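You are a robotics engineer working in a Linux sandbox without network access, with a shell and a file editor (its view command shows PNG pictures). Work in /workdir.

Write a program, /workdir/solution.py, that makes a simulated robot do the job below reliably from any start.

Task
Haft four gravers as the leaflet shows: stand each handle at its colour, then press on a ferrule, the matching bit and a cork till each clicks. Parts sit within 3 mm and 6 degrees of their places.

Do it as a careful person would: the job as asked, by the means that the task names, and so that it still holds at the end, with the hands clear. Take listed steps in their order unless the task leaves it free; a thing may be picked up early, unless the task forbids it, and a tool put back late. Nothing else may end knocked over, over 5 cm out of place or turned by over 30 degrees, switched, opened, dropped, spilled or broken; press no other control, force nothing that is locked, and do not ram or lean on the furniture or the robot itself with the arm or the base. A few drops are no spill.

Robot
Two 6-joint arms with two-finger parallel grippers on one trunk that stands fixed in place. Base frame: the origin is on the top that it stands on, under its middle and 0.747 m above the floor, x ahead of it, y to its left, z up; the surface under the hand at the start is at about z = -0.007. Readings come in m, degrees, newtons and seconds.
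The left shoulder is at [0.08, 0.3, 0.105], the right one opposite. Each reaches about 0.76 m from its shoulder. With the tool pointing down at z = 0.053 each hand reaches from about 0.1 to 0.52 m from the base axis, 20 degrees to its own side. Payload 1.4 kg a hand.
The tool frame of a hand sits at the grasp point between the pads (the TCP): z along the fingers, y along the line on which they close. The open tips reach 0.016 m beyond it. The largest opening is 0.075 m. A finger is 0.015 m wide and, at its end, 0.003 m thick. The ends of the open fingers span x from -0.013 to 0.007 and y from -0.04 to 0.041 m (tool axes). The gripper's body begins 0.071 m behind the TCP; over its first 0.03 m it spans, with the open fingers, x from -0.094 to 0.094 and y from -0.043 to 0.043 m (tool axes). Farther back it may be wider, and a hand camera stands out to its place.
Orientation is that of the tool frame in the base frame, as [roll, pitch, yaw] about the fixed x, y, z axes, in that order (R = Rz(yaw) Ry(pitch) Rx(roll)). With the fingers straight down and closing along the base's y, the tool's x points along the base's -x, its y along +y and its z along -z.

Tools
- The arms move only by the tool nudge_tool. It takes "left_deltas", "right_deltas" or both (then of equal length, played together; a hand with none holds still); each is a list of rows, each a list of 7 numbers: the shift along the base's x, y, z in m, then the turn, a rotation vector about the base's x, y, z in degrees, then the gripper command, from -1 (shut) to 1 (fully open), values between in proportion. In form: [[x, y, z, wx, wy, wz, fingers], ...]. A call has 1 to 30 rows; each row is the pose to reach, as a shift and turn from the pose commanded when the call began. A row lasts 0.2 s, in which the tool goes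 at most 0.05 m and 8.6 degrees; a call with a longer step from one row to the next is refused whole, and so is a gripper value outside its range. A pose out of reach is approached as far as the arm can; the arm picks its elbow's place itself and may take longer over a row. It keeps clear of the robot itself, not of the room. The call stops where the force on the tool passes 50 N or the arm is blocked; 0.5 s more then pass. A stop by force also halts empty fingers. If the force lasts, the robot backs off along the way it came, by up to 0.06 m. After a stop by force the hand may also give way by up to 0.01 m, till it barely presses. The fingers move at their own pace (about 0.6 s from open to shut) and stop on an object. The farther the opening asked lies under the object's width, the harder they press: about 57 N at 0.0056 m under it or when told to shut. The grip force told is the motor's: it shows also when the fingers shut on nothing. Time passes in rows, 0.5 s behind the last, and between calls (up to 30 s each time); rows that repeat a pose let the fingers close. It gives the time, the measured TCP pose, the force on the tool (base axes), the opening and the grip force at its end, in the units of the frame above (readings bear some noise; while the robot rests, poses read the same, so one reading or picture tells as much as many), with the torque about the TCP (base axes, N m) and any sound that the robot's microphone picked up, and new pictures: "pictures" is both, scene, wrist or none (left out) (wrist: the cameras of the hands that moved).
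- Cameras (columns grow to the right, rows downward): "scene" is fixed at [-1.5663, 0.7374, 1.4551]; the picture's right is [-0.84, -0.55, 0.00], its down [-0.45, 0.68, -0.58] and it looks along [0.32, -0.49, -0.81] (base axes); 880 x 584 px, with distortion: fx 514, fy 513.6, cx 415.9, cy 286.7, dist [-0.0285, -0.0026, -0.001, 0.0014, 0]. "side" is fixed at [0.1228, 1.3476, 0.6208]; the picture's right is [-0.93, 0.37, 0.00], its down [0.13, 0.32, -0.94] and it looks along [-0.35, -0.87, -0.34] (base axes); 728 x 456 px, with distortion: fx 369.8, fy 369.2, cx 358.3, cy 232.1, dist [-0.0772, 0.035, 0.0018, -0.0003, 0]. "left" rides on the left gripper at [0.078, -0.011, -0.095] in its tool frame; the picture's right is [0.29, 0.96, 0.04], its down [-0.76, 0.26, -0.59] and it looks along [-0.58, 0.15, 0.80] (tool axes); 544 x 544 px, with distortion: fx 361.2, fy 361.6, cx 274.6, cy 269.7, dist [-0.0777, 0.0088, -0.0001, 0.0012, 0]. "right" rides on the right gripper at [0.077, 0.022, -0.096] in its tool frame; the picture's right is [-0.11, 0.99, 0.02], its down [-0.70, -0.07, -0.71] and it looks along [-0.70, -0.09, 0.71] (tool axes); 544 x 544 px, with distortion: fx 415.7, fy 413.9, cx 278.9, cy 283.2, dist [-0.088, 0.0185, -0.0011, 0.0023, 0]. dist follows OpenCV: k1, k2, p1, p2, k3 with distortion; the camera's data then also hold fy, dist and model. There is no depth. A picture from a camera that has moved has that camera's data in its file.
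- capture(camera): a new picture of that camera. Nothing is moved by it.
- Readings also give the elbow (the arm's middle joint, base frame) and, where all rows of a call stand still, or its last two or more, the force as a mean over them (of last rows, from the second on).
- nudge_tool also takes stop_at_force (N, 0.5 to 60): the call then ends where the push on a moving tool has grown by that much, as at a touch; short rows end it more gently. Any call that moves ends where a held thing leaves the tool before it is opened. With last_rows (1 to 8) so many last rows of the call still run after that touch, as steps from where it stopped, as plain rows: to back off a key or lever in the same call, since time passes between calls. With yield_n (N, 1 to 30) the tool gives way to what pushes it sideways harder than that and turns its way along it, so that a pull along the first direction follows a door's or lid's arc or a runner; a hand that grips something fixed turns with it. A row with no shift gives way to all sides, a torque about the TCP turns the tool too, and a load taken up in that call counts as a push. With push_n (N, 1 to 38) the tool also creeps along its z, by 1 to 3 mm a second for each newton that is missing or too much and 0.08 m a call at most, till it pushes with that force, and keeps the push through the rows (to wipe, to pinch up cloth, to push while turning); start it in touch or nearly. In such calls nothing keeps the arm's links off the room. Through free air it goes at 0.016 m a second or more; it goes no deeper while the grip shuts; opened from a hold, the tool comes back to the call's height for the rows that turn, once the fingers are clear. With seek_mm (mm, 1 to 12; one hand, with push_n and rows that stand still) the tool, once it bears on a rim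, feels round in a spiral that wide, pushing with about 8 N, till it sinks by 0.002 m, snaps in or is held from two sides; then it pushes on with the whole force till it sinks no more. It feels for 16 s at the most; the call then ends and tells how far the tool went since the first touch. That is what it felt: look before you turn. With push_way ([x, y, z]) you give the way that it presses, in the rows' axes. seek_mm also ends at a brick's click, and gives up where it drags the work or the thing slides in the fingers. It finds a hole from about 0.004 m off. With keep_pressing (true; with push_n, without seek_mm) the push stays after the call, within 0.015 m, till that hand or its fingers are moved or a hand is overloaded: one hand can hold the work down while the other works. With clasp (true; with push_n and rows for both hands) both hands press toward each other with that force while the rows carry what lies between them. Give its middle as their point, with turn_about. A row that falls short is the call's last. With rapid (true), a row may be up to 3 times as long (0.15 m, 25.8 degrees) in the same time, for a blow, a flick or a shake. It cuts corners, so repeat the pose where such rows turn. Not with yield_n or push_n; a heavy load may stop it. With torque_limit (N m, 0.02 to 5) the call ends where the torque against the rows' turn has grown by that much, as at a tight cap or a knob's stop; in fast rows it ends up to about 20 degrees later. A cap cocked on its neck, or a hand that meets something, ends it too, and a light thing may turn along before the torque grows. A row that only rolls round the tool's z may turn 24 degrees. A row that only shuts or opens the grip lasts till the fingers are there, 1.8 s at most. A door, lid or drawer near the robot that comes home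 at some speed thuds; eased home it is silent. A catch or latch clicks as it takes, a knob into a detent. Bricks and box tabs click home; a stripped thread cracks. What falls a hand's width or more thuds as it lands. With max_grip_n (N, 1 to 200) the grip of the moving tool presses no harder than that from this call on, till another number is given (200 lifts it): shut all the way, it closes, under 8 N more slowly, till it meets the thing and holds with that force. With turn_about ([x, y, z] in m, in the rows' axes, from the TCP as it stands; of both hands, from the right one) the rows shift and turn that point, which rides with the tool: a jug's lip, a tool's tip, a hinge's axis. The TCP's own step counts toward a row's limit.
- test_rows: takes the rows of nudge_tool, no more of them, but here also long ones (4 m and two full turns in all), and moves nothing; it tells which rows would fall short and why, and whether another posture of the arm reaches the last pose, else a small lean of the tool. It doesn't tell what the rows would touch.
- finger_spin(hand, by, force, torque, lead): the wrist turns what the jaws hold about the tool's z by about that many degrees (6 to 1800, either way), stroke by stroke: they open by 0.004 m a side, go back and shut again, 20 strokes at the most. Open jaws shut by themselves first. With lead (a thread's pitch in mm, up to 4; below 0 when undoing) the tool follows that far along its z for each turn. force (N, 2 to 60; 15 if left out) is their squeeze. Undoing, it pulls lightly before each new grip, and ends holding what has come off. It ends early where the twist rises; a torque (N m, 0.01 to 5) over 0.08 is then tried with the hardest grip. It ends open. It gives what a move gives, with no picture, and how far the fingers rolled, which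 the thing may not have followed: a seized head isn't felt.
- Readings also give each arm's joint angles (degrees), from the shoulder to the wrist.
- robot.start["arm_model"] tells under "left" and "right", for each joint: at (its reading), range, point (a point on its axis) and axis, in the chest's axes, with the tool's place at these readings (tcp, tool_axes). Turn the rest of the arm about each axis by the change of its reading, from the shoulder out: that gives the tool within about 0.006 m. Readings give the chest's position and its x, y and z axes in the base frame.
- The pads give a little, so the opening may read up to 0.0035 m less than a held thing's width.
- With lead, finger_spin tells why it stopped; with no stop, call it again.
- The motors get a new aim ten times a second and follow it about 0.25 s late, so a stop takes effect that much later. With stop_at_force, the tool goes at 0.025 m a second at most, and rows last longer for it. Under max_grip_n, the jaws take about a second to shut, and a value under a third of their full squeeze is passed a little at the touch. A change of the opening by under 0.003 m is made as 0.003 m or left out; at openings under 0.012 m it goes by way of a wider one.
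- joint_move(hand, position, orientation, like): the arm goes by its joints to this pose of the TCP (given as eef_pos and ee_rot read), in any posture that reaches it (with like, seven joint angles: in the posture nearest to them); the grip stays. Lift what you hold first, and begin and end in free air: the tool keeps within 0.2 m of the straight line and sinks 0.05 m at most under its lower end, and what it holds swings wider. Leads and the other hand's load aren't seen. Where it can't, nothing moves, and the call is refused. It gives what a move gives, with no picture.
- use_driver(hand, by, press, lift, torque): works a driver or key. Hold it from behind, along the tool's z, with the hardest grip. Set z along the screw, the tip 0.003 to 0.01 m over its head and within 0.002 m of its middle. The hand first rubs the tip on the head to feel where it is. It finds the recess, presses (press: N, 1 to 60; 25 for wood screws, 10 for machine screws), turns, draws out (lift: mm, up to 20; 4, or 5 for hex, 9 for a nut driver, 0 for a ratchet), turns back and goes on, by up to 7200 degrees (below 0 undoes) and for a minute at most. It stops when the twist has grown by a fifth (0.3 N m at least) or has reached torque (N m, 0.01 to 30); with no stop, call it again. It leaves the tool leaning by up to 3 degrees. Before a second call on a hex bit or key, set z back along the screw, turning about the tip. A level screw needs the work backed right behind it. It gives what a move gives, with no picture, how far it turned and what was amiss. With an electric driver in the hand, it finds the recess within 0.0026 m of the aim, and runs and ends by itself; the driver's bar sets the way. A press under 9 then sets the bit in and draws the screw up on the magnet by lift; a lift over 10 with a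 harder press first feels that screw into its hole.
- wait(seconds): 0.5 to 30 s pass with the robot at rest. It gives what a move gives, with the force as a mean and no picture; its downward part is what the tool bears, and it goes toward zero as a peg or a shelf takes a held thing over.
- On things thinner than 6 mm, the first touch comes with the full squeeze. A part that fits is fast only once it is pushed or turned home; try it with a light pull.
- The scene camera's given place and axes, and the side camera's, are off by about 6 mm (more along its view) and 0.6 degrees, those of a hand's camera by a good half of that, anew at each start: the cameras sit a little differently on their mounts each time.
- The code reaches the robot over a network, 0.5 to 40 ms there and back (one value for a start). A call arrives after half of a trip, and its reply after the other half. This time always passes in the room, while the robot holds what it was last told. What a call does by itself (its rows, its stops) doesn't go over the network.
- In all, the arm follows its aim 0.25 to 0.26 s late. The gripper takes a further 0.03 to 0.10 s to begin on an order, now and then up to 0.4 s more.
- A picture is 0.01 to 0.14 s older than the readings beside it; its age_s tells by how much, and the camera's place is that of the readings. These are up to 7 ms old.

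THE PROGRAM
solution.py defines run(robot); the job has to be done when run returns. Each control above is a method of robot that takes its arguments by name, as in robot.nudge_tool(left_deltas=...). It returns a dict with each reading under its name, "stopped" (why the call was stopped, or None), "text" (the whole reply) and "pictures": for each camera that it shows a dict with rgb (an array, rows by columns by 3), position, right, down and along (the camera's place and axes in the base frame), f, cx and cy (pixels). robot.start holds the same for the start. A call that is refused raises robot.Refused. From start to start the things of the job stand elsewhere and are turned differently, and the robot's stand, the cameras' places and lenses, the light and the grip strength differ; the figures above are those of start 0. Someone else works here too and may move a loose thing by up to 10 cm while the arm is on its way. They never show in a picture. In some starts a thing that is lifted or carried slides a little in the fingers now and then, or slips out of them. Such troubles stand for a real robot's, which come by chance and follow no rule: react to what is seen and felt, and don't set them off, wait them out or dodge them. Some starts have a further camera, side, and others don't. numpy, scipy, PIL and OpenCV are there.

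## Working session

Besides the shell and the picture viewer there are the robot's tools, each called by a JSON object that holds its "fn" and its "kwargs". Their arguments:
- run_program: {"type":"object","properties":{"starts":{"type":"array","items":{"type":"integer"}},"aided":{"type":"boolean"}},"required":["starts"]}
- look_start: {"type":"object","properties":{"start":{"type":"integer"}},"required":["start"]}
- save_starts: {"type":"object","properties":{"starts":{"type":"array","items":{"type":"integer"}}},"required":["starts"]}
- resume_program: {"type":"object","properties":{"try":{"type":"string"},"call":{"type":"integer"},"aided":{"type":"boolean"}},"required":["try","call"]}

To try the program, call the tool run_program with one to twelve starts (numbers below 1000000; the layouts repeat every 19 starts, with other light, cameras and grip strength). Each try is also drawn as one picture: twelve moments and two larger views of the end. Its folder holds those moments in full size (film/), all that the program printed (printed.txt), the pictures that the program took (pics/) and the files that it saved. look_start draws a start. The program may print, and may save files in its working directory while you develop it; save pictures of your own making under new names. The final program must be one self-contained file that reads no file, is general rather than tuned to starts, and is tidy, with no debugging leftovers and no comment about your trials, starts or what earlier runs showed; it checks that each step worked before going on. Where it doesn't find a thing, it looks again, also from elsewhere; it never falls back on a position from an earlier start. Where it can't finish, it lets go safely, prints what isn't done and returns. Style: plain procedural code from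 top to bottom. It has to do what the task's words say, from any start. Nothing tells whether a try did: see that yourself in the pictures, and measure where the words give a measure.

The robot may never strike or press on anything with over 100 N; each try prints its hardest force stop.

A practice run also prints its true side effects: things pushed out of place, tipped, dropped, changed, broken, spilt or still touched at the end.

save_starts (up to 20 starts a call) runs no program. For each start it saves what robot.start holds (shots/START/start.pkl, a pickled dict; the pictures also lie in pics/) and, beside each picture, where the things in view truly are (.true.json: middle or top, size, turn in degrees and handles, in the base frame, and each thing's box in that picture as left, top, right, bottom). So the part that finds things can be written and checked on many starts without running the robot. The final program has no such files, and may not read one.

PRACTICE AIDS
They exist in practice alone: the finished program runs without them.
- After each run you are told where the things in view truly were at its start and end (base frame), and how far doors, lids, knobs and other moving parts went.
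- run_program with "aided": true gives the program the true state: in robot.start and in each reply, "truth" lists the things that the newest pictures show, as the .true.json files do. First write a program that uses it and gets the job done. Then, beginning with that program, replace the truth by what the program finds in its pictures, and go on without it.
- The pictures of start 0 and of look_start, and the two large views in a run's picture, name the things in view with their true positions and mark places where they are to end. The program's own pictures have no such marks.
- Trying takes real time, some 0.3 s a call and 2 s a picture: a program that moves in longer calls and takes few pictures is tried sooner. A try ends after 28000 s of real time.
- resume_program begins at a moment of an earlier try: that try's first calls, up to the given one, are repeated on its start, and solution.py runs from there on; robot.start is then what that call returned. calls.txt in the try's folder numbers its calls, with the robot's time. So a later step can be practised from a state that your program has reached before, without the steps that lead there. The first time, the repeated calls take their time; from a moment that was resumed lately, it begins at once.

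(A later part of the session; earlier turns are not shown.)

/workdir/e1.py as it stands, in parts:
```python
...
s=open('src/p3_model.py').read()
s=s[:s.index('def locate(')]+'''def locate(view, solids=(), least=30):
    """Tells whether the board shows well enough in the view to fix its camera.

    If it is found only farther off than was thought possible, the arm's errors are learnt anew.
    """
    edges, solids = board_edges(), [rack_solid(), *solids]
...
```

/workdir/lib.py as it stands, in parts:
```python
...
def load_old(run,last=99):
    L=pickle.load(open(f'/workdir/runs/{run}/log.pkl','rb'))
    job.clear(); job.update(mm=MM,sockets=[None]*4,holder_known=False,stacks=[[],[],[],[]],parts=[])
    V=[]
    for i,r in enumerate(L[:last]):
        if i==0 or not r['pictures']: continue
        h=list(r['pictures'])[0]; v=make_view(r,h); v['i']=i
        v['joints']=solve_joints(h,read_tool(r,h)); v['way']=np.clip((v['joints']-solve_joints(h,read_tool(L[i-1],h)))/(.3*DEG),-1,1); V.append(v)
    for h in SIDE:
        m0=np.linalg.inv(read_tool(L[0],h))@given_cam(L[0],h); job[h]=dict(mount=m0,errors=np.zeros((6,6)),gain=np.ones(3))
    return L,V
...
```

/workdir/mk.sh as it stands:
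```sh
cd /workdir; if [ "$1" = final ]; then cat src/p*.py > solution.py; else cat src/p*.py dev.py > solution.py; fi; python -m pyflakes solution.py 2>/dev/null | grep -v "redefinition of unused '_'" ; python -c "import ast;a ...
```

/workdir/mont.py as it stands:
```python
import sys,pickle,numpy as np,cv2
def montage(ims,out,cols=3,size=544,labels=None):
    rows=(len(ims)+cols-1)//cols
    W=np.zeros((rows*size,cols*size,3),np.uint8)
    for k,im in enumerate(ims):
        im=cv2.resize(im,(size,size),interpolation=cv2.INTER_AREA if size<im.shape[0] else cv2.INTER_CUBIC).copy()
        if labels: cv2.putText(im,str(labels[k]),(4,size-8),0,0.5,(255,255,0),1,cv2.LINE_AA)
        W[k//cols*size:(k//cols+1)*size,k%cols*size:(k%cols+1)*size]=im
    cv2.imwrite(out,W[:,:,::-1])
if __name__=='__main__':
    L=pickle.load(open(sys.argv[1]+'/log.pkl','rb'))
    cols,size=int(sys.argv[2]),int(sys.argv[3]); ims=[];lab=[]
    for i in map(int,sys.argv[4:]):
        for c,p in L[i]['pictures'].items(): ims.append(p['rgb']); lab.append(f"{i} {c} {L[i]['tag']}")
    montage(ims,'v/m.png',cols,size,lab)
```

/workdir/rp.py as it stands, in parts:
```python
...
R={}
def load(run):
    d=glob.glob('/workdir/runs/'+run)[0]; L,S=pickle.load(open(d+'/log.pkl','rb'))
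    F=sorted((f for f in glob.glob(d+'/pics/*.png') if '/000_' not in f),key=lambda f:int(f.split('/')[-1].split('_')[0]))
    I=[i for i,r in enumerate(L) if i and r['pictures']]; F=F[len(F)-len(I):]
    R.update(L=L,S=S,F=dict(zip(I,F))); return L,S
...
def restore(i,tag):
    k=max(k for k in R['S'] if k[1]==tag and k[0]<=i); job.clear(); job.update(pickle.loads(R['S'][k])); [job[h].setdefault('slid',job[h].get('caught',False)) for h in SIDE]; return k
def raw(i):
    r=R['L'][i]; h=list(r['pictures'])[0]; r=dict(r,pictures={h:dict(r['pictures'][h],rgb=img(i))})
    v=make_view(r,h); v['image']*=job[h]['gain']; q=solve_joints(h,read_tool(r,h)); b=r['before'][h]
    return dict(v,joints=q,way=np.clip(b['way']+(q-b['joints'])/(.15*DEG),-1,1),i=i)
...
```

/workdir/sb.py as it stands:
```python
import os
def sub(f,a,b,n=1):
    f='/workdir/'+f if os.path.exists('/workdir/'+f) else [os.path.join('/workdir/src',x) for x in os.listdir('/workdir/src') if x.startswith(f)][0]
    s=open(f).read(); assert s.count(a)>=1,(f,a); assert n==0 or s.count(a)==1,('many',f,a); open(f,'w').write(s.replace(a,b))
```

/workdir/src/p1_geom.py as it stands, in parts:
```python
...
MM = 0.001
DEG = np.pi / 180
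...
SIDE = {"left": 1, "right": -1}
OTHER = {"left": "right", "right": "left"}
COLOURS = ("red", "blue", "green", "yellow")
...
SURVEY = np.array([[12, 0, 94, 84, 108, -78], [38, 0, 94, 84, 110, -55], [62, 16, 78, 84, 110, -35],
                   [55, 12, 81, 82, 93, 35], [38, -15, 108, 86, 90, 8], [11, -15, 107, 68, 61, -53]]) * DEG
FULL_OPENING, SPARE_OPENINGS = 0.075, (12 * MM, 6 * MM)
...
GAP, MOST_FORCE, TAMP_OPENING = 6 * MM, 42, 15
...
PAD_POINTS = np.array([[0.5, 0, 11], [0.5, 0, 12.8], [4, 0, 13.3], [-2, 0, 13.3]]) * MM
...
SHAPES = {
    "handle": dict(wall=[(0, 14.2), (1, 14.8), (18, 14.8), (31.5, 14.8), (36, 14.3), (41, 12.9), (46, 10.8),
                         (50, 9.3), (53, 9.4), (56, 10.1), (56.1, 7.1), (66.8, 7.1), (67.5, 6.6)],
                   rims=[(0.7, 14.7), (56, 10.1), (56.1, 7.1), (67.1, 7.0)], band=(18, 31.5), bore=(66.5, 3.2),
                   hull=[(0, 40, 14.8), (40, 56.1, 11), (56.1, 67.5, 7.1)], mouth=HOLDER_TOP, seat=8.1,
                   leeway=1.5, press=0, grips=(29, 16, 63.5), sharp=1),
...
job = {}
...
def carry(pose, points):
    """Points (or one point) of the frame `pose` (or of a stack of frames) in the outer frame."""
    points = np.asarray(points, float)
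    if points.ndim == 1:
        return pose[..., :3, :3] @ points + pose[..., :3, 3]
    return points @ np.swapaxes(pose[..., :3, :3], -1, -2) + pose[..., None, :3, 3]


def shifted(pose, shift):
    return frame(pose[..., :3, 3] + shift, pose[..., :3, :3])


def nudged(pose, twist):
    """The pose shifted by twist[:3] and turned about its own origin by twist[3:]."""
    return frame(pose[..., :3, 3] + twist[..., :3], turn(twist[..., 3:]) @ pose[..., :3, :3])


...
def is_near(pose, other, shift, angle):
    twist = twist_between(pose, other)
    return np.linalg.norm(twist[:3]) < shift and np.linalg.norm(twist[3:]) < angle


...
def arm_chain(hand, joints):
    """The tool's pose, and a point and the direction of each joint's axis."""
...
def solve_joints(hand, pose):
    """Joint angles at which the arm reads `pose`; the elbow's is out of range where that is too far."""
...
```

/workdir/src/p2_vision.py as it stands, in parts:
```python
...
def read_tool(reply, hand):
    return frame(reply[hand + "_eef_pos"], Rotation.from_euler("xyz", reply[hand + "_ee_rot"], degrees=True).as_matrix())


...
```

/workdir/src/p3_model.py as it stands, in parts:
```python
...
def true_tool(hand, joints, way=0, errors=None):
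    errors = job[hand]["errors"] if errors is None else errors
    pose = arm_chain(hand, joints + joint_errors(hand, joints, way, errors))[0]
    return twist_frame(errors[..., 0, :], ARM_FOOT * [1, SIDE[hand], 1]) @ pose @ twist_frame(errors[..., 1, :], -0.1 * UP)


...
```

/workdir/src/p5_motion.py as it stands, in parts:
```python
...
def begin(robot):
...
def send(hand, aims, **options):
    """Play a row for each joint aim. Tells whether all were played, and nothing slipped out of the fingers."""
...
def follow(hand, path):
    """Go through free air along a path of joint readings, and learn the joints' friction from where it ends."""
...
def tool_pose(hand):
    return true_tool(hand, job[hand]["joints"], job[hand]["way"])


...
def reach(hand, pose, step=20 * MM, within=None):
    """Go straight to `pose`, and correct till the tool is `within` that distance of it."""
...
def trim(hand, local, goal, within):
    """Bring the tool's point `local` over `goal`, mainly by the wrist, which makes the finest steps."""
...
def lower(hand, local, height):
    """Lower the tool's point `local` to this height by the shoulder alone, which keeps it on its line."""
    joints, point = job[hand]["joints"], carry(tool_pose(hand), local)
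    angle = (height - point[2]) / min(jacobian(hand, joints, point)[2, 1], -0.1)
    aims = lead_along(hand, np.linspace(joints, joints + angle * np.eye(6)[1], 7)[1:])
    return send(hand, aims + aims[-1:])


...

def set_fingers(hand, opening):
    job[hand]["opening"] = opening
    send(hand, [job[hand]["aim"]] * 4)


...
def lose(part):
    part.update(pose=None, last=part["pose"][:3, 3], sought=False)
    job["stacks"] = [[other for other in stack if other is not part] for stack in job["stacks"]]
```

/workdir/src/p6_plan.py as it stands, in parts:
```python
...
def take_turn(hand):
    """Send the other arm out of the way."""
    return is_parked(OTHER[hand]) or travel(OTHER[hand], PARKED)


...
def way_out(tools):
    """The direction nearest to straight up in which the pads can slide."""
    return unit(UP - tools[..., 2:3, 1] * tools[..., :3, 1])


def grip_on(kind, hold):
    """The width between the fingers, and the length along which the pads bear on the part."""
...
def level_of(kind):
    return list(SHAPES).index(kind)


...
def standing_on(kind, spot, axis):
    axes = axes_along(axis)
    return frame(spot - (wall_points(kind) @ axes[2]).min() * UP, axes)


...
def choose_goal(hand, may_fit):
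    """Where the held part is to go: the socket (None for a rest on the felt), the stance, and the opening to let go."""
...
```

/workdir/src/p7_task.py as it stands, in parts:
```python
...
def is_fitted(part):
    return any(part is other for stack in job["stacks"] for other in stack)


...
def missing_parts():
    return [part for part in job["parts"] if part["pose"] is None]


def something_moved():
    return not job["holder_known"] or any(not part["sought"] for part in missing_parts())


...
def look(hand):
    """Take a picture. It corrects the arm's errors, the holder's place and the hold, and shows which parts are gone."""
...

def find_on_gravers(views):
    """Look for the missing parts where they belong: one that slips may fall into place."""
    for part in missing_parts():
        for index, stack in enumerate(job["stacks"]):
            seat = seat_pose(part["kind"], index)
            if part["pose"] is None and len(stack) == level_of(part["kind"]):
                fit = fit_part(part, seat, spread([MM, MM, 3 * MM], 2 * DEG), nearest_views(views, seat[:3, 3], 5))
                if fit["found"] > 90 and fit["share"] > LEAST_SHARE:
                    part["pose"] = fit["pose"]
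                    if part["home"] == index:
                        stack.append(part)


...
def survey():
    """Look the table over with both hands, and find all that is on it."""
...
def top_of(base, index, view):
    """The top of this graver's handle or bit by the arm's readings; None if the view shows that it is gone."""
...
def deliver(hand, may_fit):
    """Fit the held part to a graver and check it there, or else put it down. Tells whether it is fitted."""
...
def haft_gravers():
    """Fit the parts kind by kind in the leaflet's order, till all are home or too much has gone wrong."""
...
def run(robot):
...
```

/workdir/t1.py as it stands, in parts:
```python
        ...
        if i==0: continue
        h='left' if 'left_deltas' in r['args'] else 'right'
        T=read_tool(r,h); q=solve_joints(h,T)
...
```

```bash
cd /workdir && cat > fz.py <<'E'
"""Control-flow fuzz: kinematic fake robot + stubbed vision, random faults."""
import lib, traceback, collections, io, contextlib
from rp import *
seed0,count=int(sys.argv[1]),int(sys.argv[2])
RUNS=[d.split('/')[-1] for d in sorted(glob.glob('runs/030_*'))]
def callers():
    f=sys._getframe(); D={}
    while f: D.setdefault(f.f_code.co_name,f); f=f.f_back
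    return D
class Bot:
    class Refused(Exception): pass
    def __init__(s): s.pose={h:arm_chain(h,job[h]['aim'])[0] for h in SIDE}; s.w={h:job[h]['width'] for h in SIDE}; s.n=0; s.bad=collections.Counter(); s.empty=None
    def nudge_tool(s,**k):
        h='left' if 'left_deltas' in k else 'right'; rows=np.array(k[h+'_deltas']); s.n+=1; C=callers()
        assert np.isfinite(rows).all() and len(rows)<=30 and s.n<4000
        if s.empty is not None and s.empty in C.values() and ('lower' in C or ('push' in C and C['push'].f_locals['force']>0)): s.bad['down after slip '+s.empty.f_code.co_name]+=1
        if rng.random()<P['refuse']: raise s.Refused()
        stopped=None; row=rows[-1]
        if job[h]['held'] and rng.random()<P['slip']:
            if rng.random()<.75: s.w[h]=0.0; s.empty=C.get('press') or C.get('descend')
            if rng.random()<.8: stopped='the held thing left the tool'; row=rows[rng.integers(len(rows))]
        elif rng.random()<P['stop']: stopped='force'; row=rows[rng.integers(len(rows))]
        s.pose[h]=nudged(s.pose[h],row[:6]*np.repeat([1,DEG],3))
        if row[6]>-1: s.w[h]=(row[6]+1)/2*FULL_OPENING
        elif 'set_fingers' in C and 'pick_up' in C:
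            l=C['pick_up'].f_locals; s.w[h]=grip_on(l['kind'],l['hold'])[0]-MM if rng.random()>P['miss'] else 0.0
        q=solve_joints(h,s.pose[h])-job[h]['bias']; q=np.clip(job[h]['joints'],q-job[h]['lag'],q+job[h]['lag']); p=arm_chain(h,q)[0]
        if stopped: s.pose[h]=p
        r={'stopped':stopped,'text':'',h+'_eef_pos':p[:3,3],h+'_ee_rot':Rotation.from_matrix(p[:3,:3]).as_euler('xyz',degrees=True),h+'_width':s.w[h]}
        if 'push' in C and rng.random()<P['click']: r['heard']='snap'
        return r
def photograph(h):
    a=job[h]; lib.send(h,[a['aim']]); a['view']=dict(VIEW[h],joints=a['joints'],way=a['way'],width=a['width']); return a['view']
def locate(v,*a,**k):
    v.update(camera=true_tool(v['hand'],v['joints'],v['way'])@job[v['hand']]['mount'],located=rng.random()>.1); return v['located']
def outcome(pose,p):
    share=.8 if rng.random()>p else rng.uniform(0,.5); return dict(pose=pose,found=int(150*share),sought=150,share=share)
def fit_part(part,pose,cov,views):
    C=callers()
    if 'find_on_gravers' in C: return outcome(pose,.3 if part['home']==C['find_on_gravers'].f_locals['index'] else .999)
    direct=sys._getframe(1).f_code.co_name
    return outcome(pose,P['gone']*(4 if direct!='look' else 3 if is_fitted(part) else .2))
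def find_parts(views,leniency=0):
    for p in missing_parts():
        if p['home'] is None and rng.random()<.5:
            i=[q is p for q in job['parts']].index(True); p.update(pose=FIRST[i],hole=rng.uniform(0,3)); a=rng.uniform(0,7)
            if rng.random()<.2: p['pose']=standing_on(p['kind'],carry(job['board'],[rng.choice([-.07,.07]),rng.uniform(-.12,.2),0]),[np.cos(a),np.sin(a),0])
def find_holder(views): job['holder_known']=rng.random()<.6; return job['holder_known']
lib.__dict__.update(photograph=photograph,locate=locate,fix_on=lambda v,*a:outcome(v['camera'],P['gone']),fit_part=fit_part,find_parts=find_parts,find_holder=find_holder,
    hole_evidence=lambda p,v:rng.normal(.5,.7),begin=lambda r:None,survey=lambda:True)
for seed in range(seed0,seed0+count):
    rng=np.random.default_rng(seed); L,S=load(rng.choice(RUNS)); K=sorted(k for k in S if k[1]=='plan')
    restore(*K[0]); FIRST=[p['pose'] for p in job['parts']]; VIEW={}
    for i in R['F']:
        h=list(L[i]['pictures'])[0]
        if h not in VIEW: VIEW[h]=raw(i)
    restore(*K[rng.integers(len(K))]); [job[h].update(view=VIEW[h]) for h in SIDE]; [p.setdefault('hole',0.) for p in job['parts']]
    P=dict(slip=rng.choice([.01,.04,.08]),stop=rng.choice([0,.02]),refuse=rng.choice([0,.01]),miss=.05,click=rng.choice([.03,.3]),gone=rng.choice([0,.01,.04]))
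    bot=job['robot']=Bot(); job['reply']=dict(stopped=None); t=time.time(); n0=sum(map(len,job['stacks'])); out=io.StringIO(); lib.MOST_SETBACKS=10
    try:
        with contextlib.redirect_stdout(out): lib.run(bot)
        res=out.getvalue().strip().split('\n')[-1][:30]
    except Exception: res='CRASH '+' | '.join(l.strip() for l in traceback.format_exc().split('\n') if 'File' in l or 'Error' in l)[-330:]
    order=all(level_of(p['kind'])==n for s in job['stacks'] for n,p in enumerate(s))
    print(seed,n0,[len(s) for s in job['stacks']],bot.n,'%.0fs'%(time.time()-t),res,dict(bot.bad) or '','' if order else 'ORDER','HELD' if any(job[h]['held'] for h in SIDE) else '','' if all(map(is_parked,SIDE)) else 'UNPARKED',flush=True)
E
export OMP_NUM_THREADS=1 OPENBLAS_NUM_THREADS=1; (timeout 540 python fz.py 0 40 > o1.txt 2>&1 &) ; timeout 540 python fz.py 100 40 > o2.txt 2>&1; cat o1.txt o2.txt | cut -c1-420
```

```text
0 11 [4, 4, 4, 4] 331 44s All four gravers are hafted. {'down after slip press': 2}   
1 8 [2, 2, 2, 2] 132 48s Not home: red bit, blue bit, g    
2 4 [4, 4, 4, 4] 397 53s All four gravers are hafted.    
3 0 [0, 2, 1, 2] 308 70s Not home: red handle, ferrule,    
4 15 [4, 4, 4, 4] 57 16s All four gravers are hafted.    
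5 13 [4, 4, 4, 4] 136 35s All four gravers are hafted.    
6 9 [2, 3, 3, 3] 403 50s Not home: red bit, cork, cork, {'down after slip press': 4}   
7 9 [4, 3, 4, 4] 331 85s Not home: cork {'down after slip press': 3}   
8 5 [3, 3, 2, 3] 676 87s Not home: green bit, cork, cor {'down after slip press': 1}   
100 13 [4, 3, 4, 3] 252 62s Not home: cork, cork    
101 15 [4, 4, 4, 4] 21 13s All four gravers are hafted.    
102 2 [4, 4, 4, 3] 501 102s Not home: cork {'down after slip press': 4}   
103 5 [0, 3, 2, 3] 971 77s Not home: red handle, ferrule,    
104 14 [4, 4, 4, 4] 311 103s All four gravers are hafted. {'down after slip press': 2}   
105 10 [3, 3, 2, 3] 174 31s Not home: green bit, cork, cor {'down after slip press': 2}   
106 15 [4, 4, 4, 3] 107 63s Not home: cork    
```

```bash
cd /workdir && python - <<'E'
s=open('fz.py').read()
s=s.replace("for seed in range(seed0","""FAST=len(sys.argv)>3
if FAST:
    import functools
    old_holds=functools.cache(lib.holds_for); lib.holds_for=lambda k,rough=False:old_holds(k,rough)[::7]
    def rests(part):
        k=part['kind']; return [(standing_on(k,carry(job['board'],[-.07,y,.001]),ax),6) for y in(-.12,.15) for ax in([0,0,1.],[1.,0,0],[0,1.,0])]
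    def vps(h,points,weights):
        for _ in range(rng.integers(3)):
            q=SURVEY[rng.integers(6)]; yield h,q,true_tool(h,q)[:3,3],np.ones(len(points))
    lib.__dict__.update(rests_for=rests,viewpoints=vps,plan_ahead=lambda k:None,route=lambda h,g:[(g,.02)] if rng.random()>.02 else [],find_on_gravers=functools.partial(lib.find_on_gravers),nearest_views=lambda v,p,c:v)
for seed in range(seed0""")
s=s.replace("lib.MOST_SETBACKS=10","lib.MOST_SETBACKS=36 if FAST else 10")
open('fz.py','w').write(s)
E
export OMP_NUM_THREADS=1 OPENBLAS_NUM_THREADS=1; (timeout 400 python fz.py 0 400 f > o1.txt 2>&1 &) ; timeout 400 python fz.py 1000 400 f > o2.txt 2>&1; cat o1.txt o2.txt | wc -l; cat o1.txt o2.txt | grep -c "down after"; cat o1.txt o2.txt | grep -E "CRASH|ORDER|HELD|UNPARKED" | cut -c1-420
```

```text
56
35
4 15 [4, 4, 2, 4] 199 5s CRASH > | File "/workdir/src/p7_task.py", line 432, in run | File "/workdir/src/p7_task.py", line 425, in haft_gravers | File "/workdir/src/p7_task.py", line 397, in deliver | File "/workdir/src/p7_task.py", line 382, in put_down | File "/workdir/src/p7_task.py", line 229, in release | TypeError: 'NoneType' object is not subscriptable {'down after slip press': 2, 'down after slip descend': 1}
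14 13 [4, 4, 4, 4] 613 17s All four gravers are hafted. {'down after slip press': 5}   UNPARKED
15 10 [3, 3, 3, 2] 139 2s CRASH > | File "/workdir/src/p7_task.py", line 432, in run | File "/workdir/src/p7_task.py", line 425, in haft_gravers | File "/workdir/src/p7_task.py", line 397, in deliver | File "/workdir/src/p7_task.py", line 382, in put_down | File "/workdir/src/p7_task.py", line 229, in release | TypeError: 'NoneType' object is not subscriptable {'down after slip descend': 1}   UNPARKED
16 10 [3, 3, 2, 3] 147 3s CRASH > | File "/workdir/src/p7_task.py", line 432, in run | File "/workdir/src/p7_task.py", line 425, in haft_gravers | File "/workdir/src/p7_task.py", line 397, in deliver | File "/workdir/src/p7_task.py", line 382, in put_down | File "/workdir/src/p7_task.py", line 229, in release | TypeError: 'NoneType' object is not subscriptable {'down after slip descend': 1}   UNPARKED
24 5 [2, 2, 1, 2] 89 3s Not home: ferrule, red bit, bl   HELD 
27 11 [4, 3, 3, 4] 902 11s CRASH > | File "/workdir/src/p7_task.py", line 432, in run | File "/workdir/src/p7_task.py", line 425, in haft_gravers | File "/workdir/src/p7_task.py", line 397, in deliver | File "/workdir/src/p7_task.py", line 382, in put_down | File "/workdir/src/p7_task.py", line 229, in release | TypeError: 'NoneType' object is not subscriptable {'down after slip press': 4, 'down after slip descend': 
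1001 11 [3, 3, 3, 3] 132 2s CRASH > | File "/workdir/src/p7_task.py", line 432, in run | File "/workdir/src/p7_task.py", line 425, in haft_gravers | File "/workdir/src/p7_task.py", line 397, in deliver | File "/workdir/src/p7_task.py", line 382, in put_down | File "/workdir/src/p7_task.py", line 229, in release | TypeError: 'NoneType' object is not subscriptable {'down after slip descend': 1}   UNPARKED
1002 5 [3, 2, 3, 3] 625 13s Not home: blue bit, cork, cork {'down after slip press': 7}  HELD 
1004 0 [1, 0, 0, 0] 247 4s Not home: blue handle, green h   HELD 
1012 5 [2, 2, 0, 1] 75 1s CRASH in <module> | File "/workdir/src/p7_task.py", line 432, in run | File "/workdir/src/p7_task.py", line 425, in haft_gravers | File "/workdir/src/p7_task.py", line 399, in deliver | File "/workdir/src/p7_task.py", line 368, in leave_on_graver | File "/workdir/src/p7_task.py", line 347, in tamp | IndexError: list index out of range    UNPARKED
1020 10 [3, 2, 3, 2] 448 8s Not home: ferrule, blue bit, y  ORDER  
1023 5 [4, 4, 3, 4] 811 27s CRASH > | File "/workdir/src/p7_task.py", line 432, in run | File "/workdir/src/p7_task.py", line 425, in haft_gravers | File "/workdir/src/p7_task.py", line 397, in deliver | File "/workdir/src/p7_task.py", line 382, in put_down | File "/workdir/src/p7_task.py", line 229, in release | TypeError: 'NoneType' object is not subscriptable {'down after slip press': 2, 'down after slip descend':
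1024 5 [2, 2, 1, 1] 354 10s CRASH > | File "/workdir/src/p7_task.py", line 432, in run | File "/workdir/src/p7_task.py", line 425, in haft_gravers | File "/workdir/src/p7_task.py", line 397, in deliver | File "/workdir/src/p7_task.py", line 382, in put_down | File "/workdir/src/p7_task.py", line 229, in release | TypeError: 'NoneType' object is not subscriptable {'down after slip descend': 1}   UNPARKED
1026 2 [0, 0, 2, 2] 947 24s CRASH > | File "/workdir/src/p7_task.py", line 432, in run | File "/workdir/src/p7_task.py", line 425, in haft_gravers | File "/workdir/src/p7_task.py", line 397, in deliver | File "/workdir/src/p7_task.py", line 382, in put_down | File "/workdir/src/p7_task.py", line 229, in release | TypeError: 'NoneType' object is not subscriptable {'down after slip press': 2, 'down after slip descend':
```

```bash
cd /workdir && python - <<'E'
from sb import sub
sub('p5','''        if not turns.any() or not is_near(tool_pose(hand), start, 15 * MM, 4 * DEG):
            return
''','''        if not turns.any() or not is_near(tool_pose(hand), start, 15 * MM, 4 * DEG):
            break
''')
sub('p5','''        follow(hand, [arm["joints"] + turns * shares])
''','''        if not follow(hand, [arm["joints"] + turns * shares]):
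            return False
    return True
''')
sub('p5','''               parts=[dict(kind=kind, colour=colour if shape["band"] else None, pose=None, last=None, sought=False, home=None, foreseen=None)
                      for kind, shape in SHAPES.items() for colour in COLOURS])''','''               parts=[dict(kind=kind, colour=colour if shape["band"] else None, pose=None, last=None, sought=False,
                           hole=0.0, home=None, foreseen=None) for kind, shape in SHAPES.items() for colour in COLOURS])''')
sub('p7','''    if not reach(hand, shifted(tool, GAP * way_out(tool)), 10 * MM, 3 * MM):
        return False
    trim(hand, PAD_POINTS[0], goal, 0.6 * MM)
''','''    if not (reach(hand, shifted(tool, GAP * way_out(tool)), 10 * MM, 3 * MM) and trim(hand, PAD_POINTS[0], goal, 0.6 * MM)):
        return False
''')
sub('p7','''    trim(hand, local, mouth, 0.3 * MM)
    lower(hand, local, mouth[2] - 3.5 * MM)
''','''    if not (trim(hand, local, mouth, 0.3 * MM) and lower(hand, local, mouth[2] - 3.5 * MM)):
        return depth
''')
sub('p7','''        top = top_of(handle, index, look(hand))
        if top is None or something_moved() or not reach(''','''        view = look(hand)
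        top = None if something_moved() else top_of(handle, index, view)
        if top is None or not reach(''')
sub('p7','''    if part["pose"] is not None and (part["home"] == index or kind != "ferrule"):
        job["stacks"][index].append(part)
''','''    if part["pose"] is not None and len(job["stacks"][index]) < level_of(kind):
        lose(part)
    if part["pose"] is not None and (part["home"] == index or kind != "ferrule"):
        job["stacks"][index].append(part)
''')
E
grep -c "cost inf" runs/0[123]*/say.txt | grep -v ":0"
export OMP_NUM_THREADS=1 OPENBLAS_NUM_THREADS=1; (timeout 560 python fz.py 0 400 f > o1.txt 2>&1 &) ; timeout 560 python fz.py 1000 400 f > o2.txt 2>&1; cat o1.txt o2.txt | wc -l; cat o1.txt o2.txt | grep -c "down after"; cat o1.txt o2.txt | grep -E "CRASH|ORDER|HELD|UNPARKED" | cut -c1-420
```

```text
69
0
0 11 [4, 3, 4, 4] 481 9s Not home: cork   HELD 
15 10 [3, 3, 3, 3] 730 16s Not home: red bit, cork, cork,   HELD 
21 12 [4, 4, 4, 4] 175 6s All four gravers are hafted.    UNPARKED
22 4 [2, 2, 1, 2] 512 14s Not home: ferrule, red bit, bl   HELD 
1001 11 [3, 3, 3, 4] 344 9s Not home: cork, cork, cork   HELD 
1004 0 [1, 0, 0, 0] 247 4s Not home: blue handle, green h   HELD 
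1015 6 [4, 3, 3, 2] 501 14s Not home: yellow bit, cork, co   HELD 
1025 13 [4, 4, 4, 2] 1014 26s Not home: yellow bit, cork   HELD 
1028 14 [4, 3, 4, 4] 233 7s Not home: cork    UNPARKED
1030 4 [4, 3, 4, 4] 504 13s Not home: cork   HELD 
1031 11 [2, 3, 4, 3] 445 12s Not home: red bit, cork, cork,   HELD 
```

```bash
cd /workdir && python - <<'E'
from sb import sub
sub('p7','''def run(robot):
    begin(robot)
    if survey():
        haft_gravers()
        for hand in SIDE:
            deliver(hand, False)
            take_turn(OTHER[hand])
''','''def clear_hands():
    """Put down what is still held, and park both arms."""
    for hand in 3 * list(SIDE):
        if job[hand]["held"]:
            deliver(hand, False)
        take_turn(OTHER[hand])


def run(robot):
    begin(robot)
    if survey():
        haft_gravers()
        clear_hands()
''')
E
cat > q8.py <<'E'
from rp import *
rng=np.random.default_rng(int(sys.argv[1])); RUNS=[d.split('/')[-1] for d in sorted(glob.glob('runs/030_*')+glob.glob('runs/029_*'))]
while True:
    run=rng.choice(RUNS); L,S=load(run); K=sorted(k for k in S if k[1]=='goal')
    for j in rng.choice(len(K),3,replace=False):
        restore(*K[j]); h=[h for h in SIDE if job[h]['held']][0]; g=choose_goal(h,False); print(run,K[j][0],job[h]['held']['kind'],'%.1f'%g['cost'],flush=True)
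E
export OMP_NUM_THREADS=1 OPENBLAS_NUM_THREADS=1; (timeout 400 python q8.py 0 > o1.txt 2>&1 &) ; timeout 400 python q8.py 1 > o2.txt 2>&1; cat o1.txt o2.txt | wc -l; cat o1.txt o2.txt | sort -k4 -g | tail -12
```

```text
228
029_start58 432 bit 11.6
029_start67 399 bit 11.6
030_start68 331 bit 11.6
030_start73 282 bit 11.6
030_start76 398 bit 11.6
029_start65 313 bit 11.7
029_start65 313 bit 11.7
030_start78 497 bit 11.7
030_start70 344 bit 11.8
030_start75 548 bit 11.8
030_start78 477 bit 11.8
029_start65 457 bit 12.0
```

```bash
cd /workdir && export OMP_NUM_THREADS=1 OPENBLAS_NUM_THREADS=1; (timeout 560 python fz.py 2000 400 f > o1.txt 2>&1 &) ; timeout 560 python fz.py 3000 400 f > o2.txt 2>&1; cat o1.txt o2.txt | wc -l; cat o1.txt o2.txt | grep -c "down after"; cat o1.txt o2.txt | grep -E "CRASH|ORDER|UNPARKED" | cut -c1-420; cp -r src bak/src_l; sh mk.sh
```

```text
88
0
2069 solution.py
```

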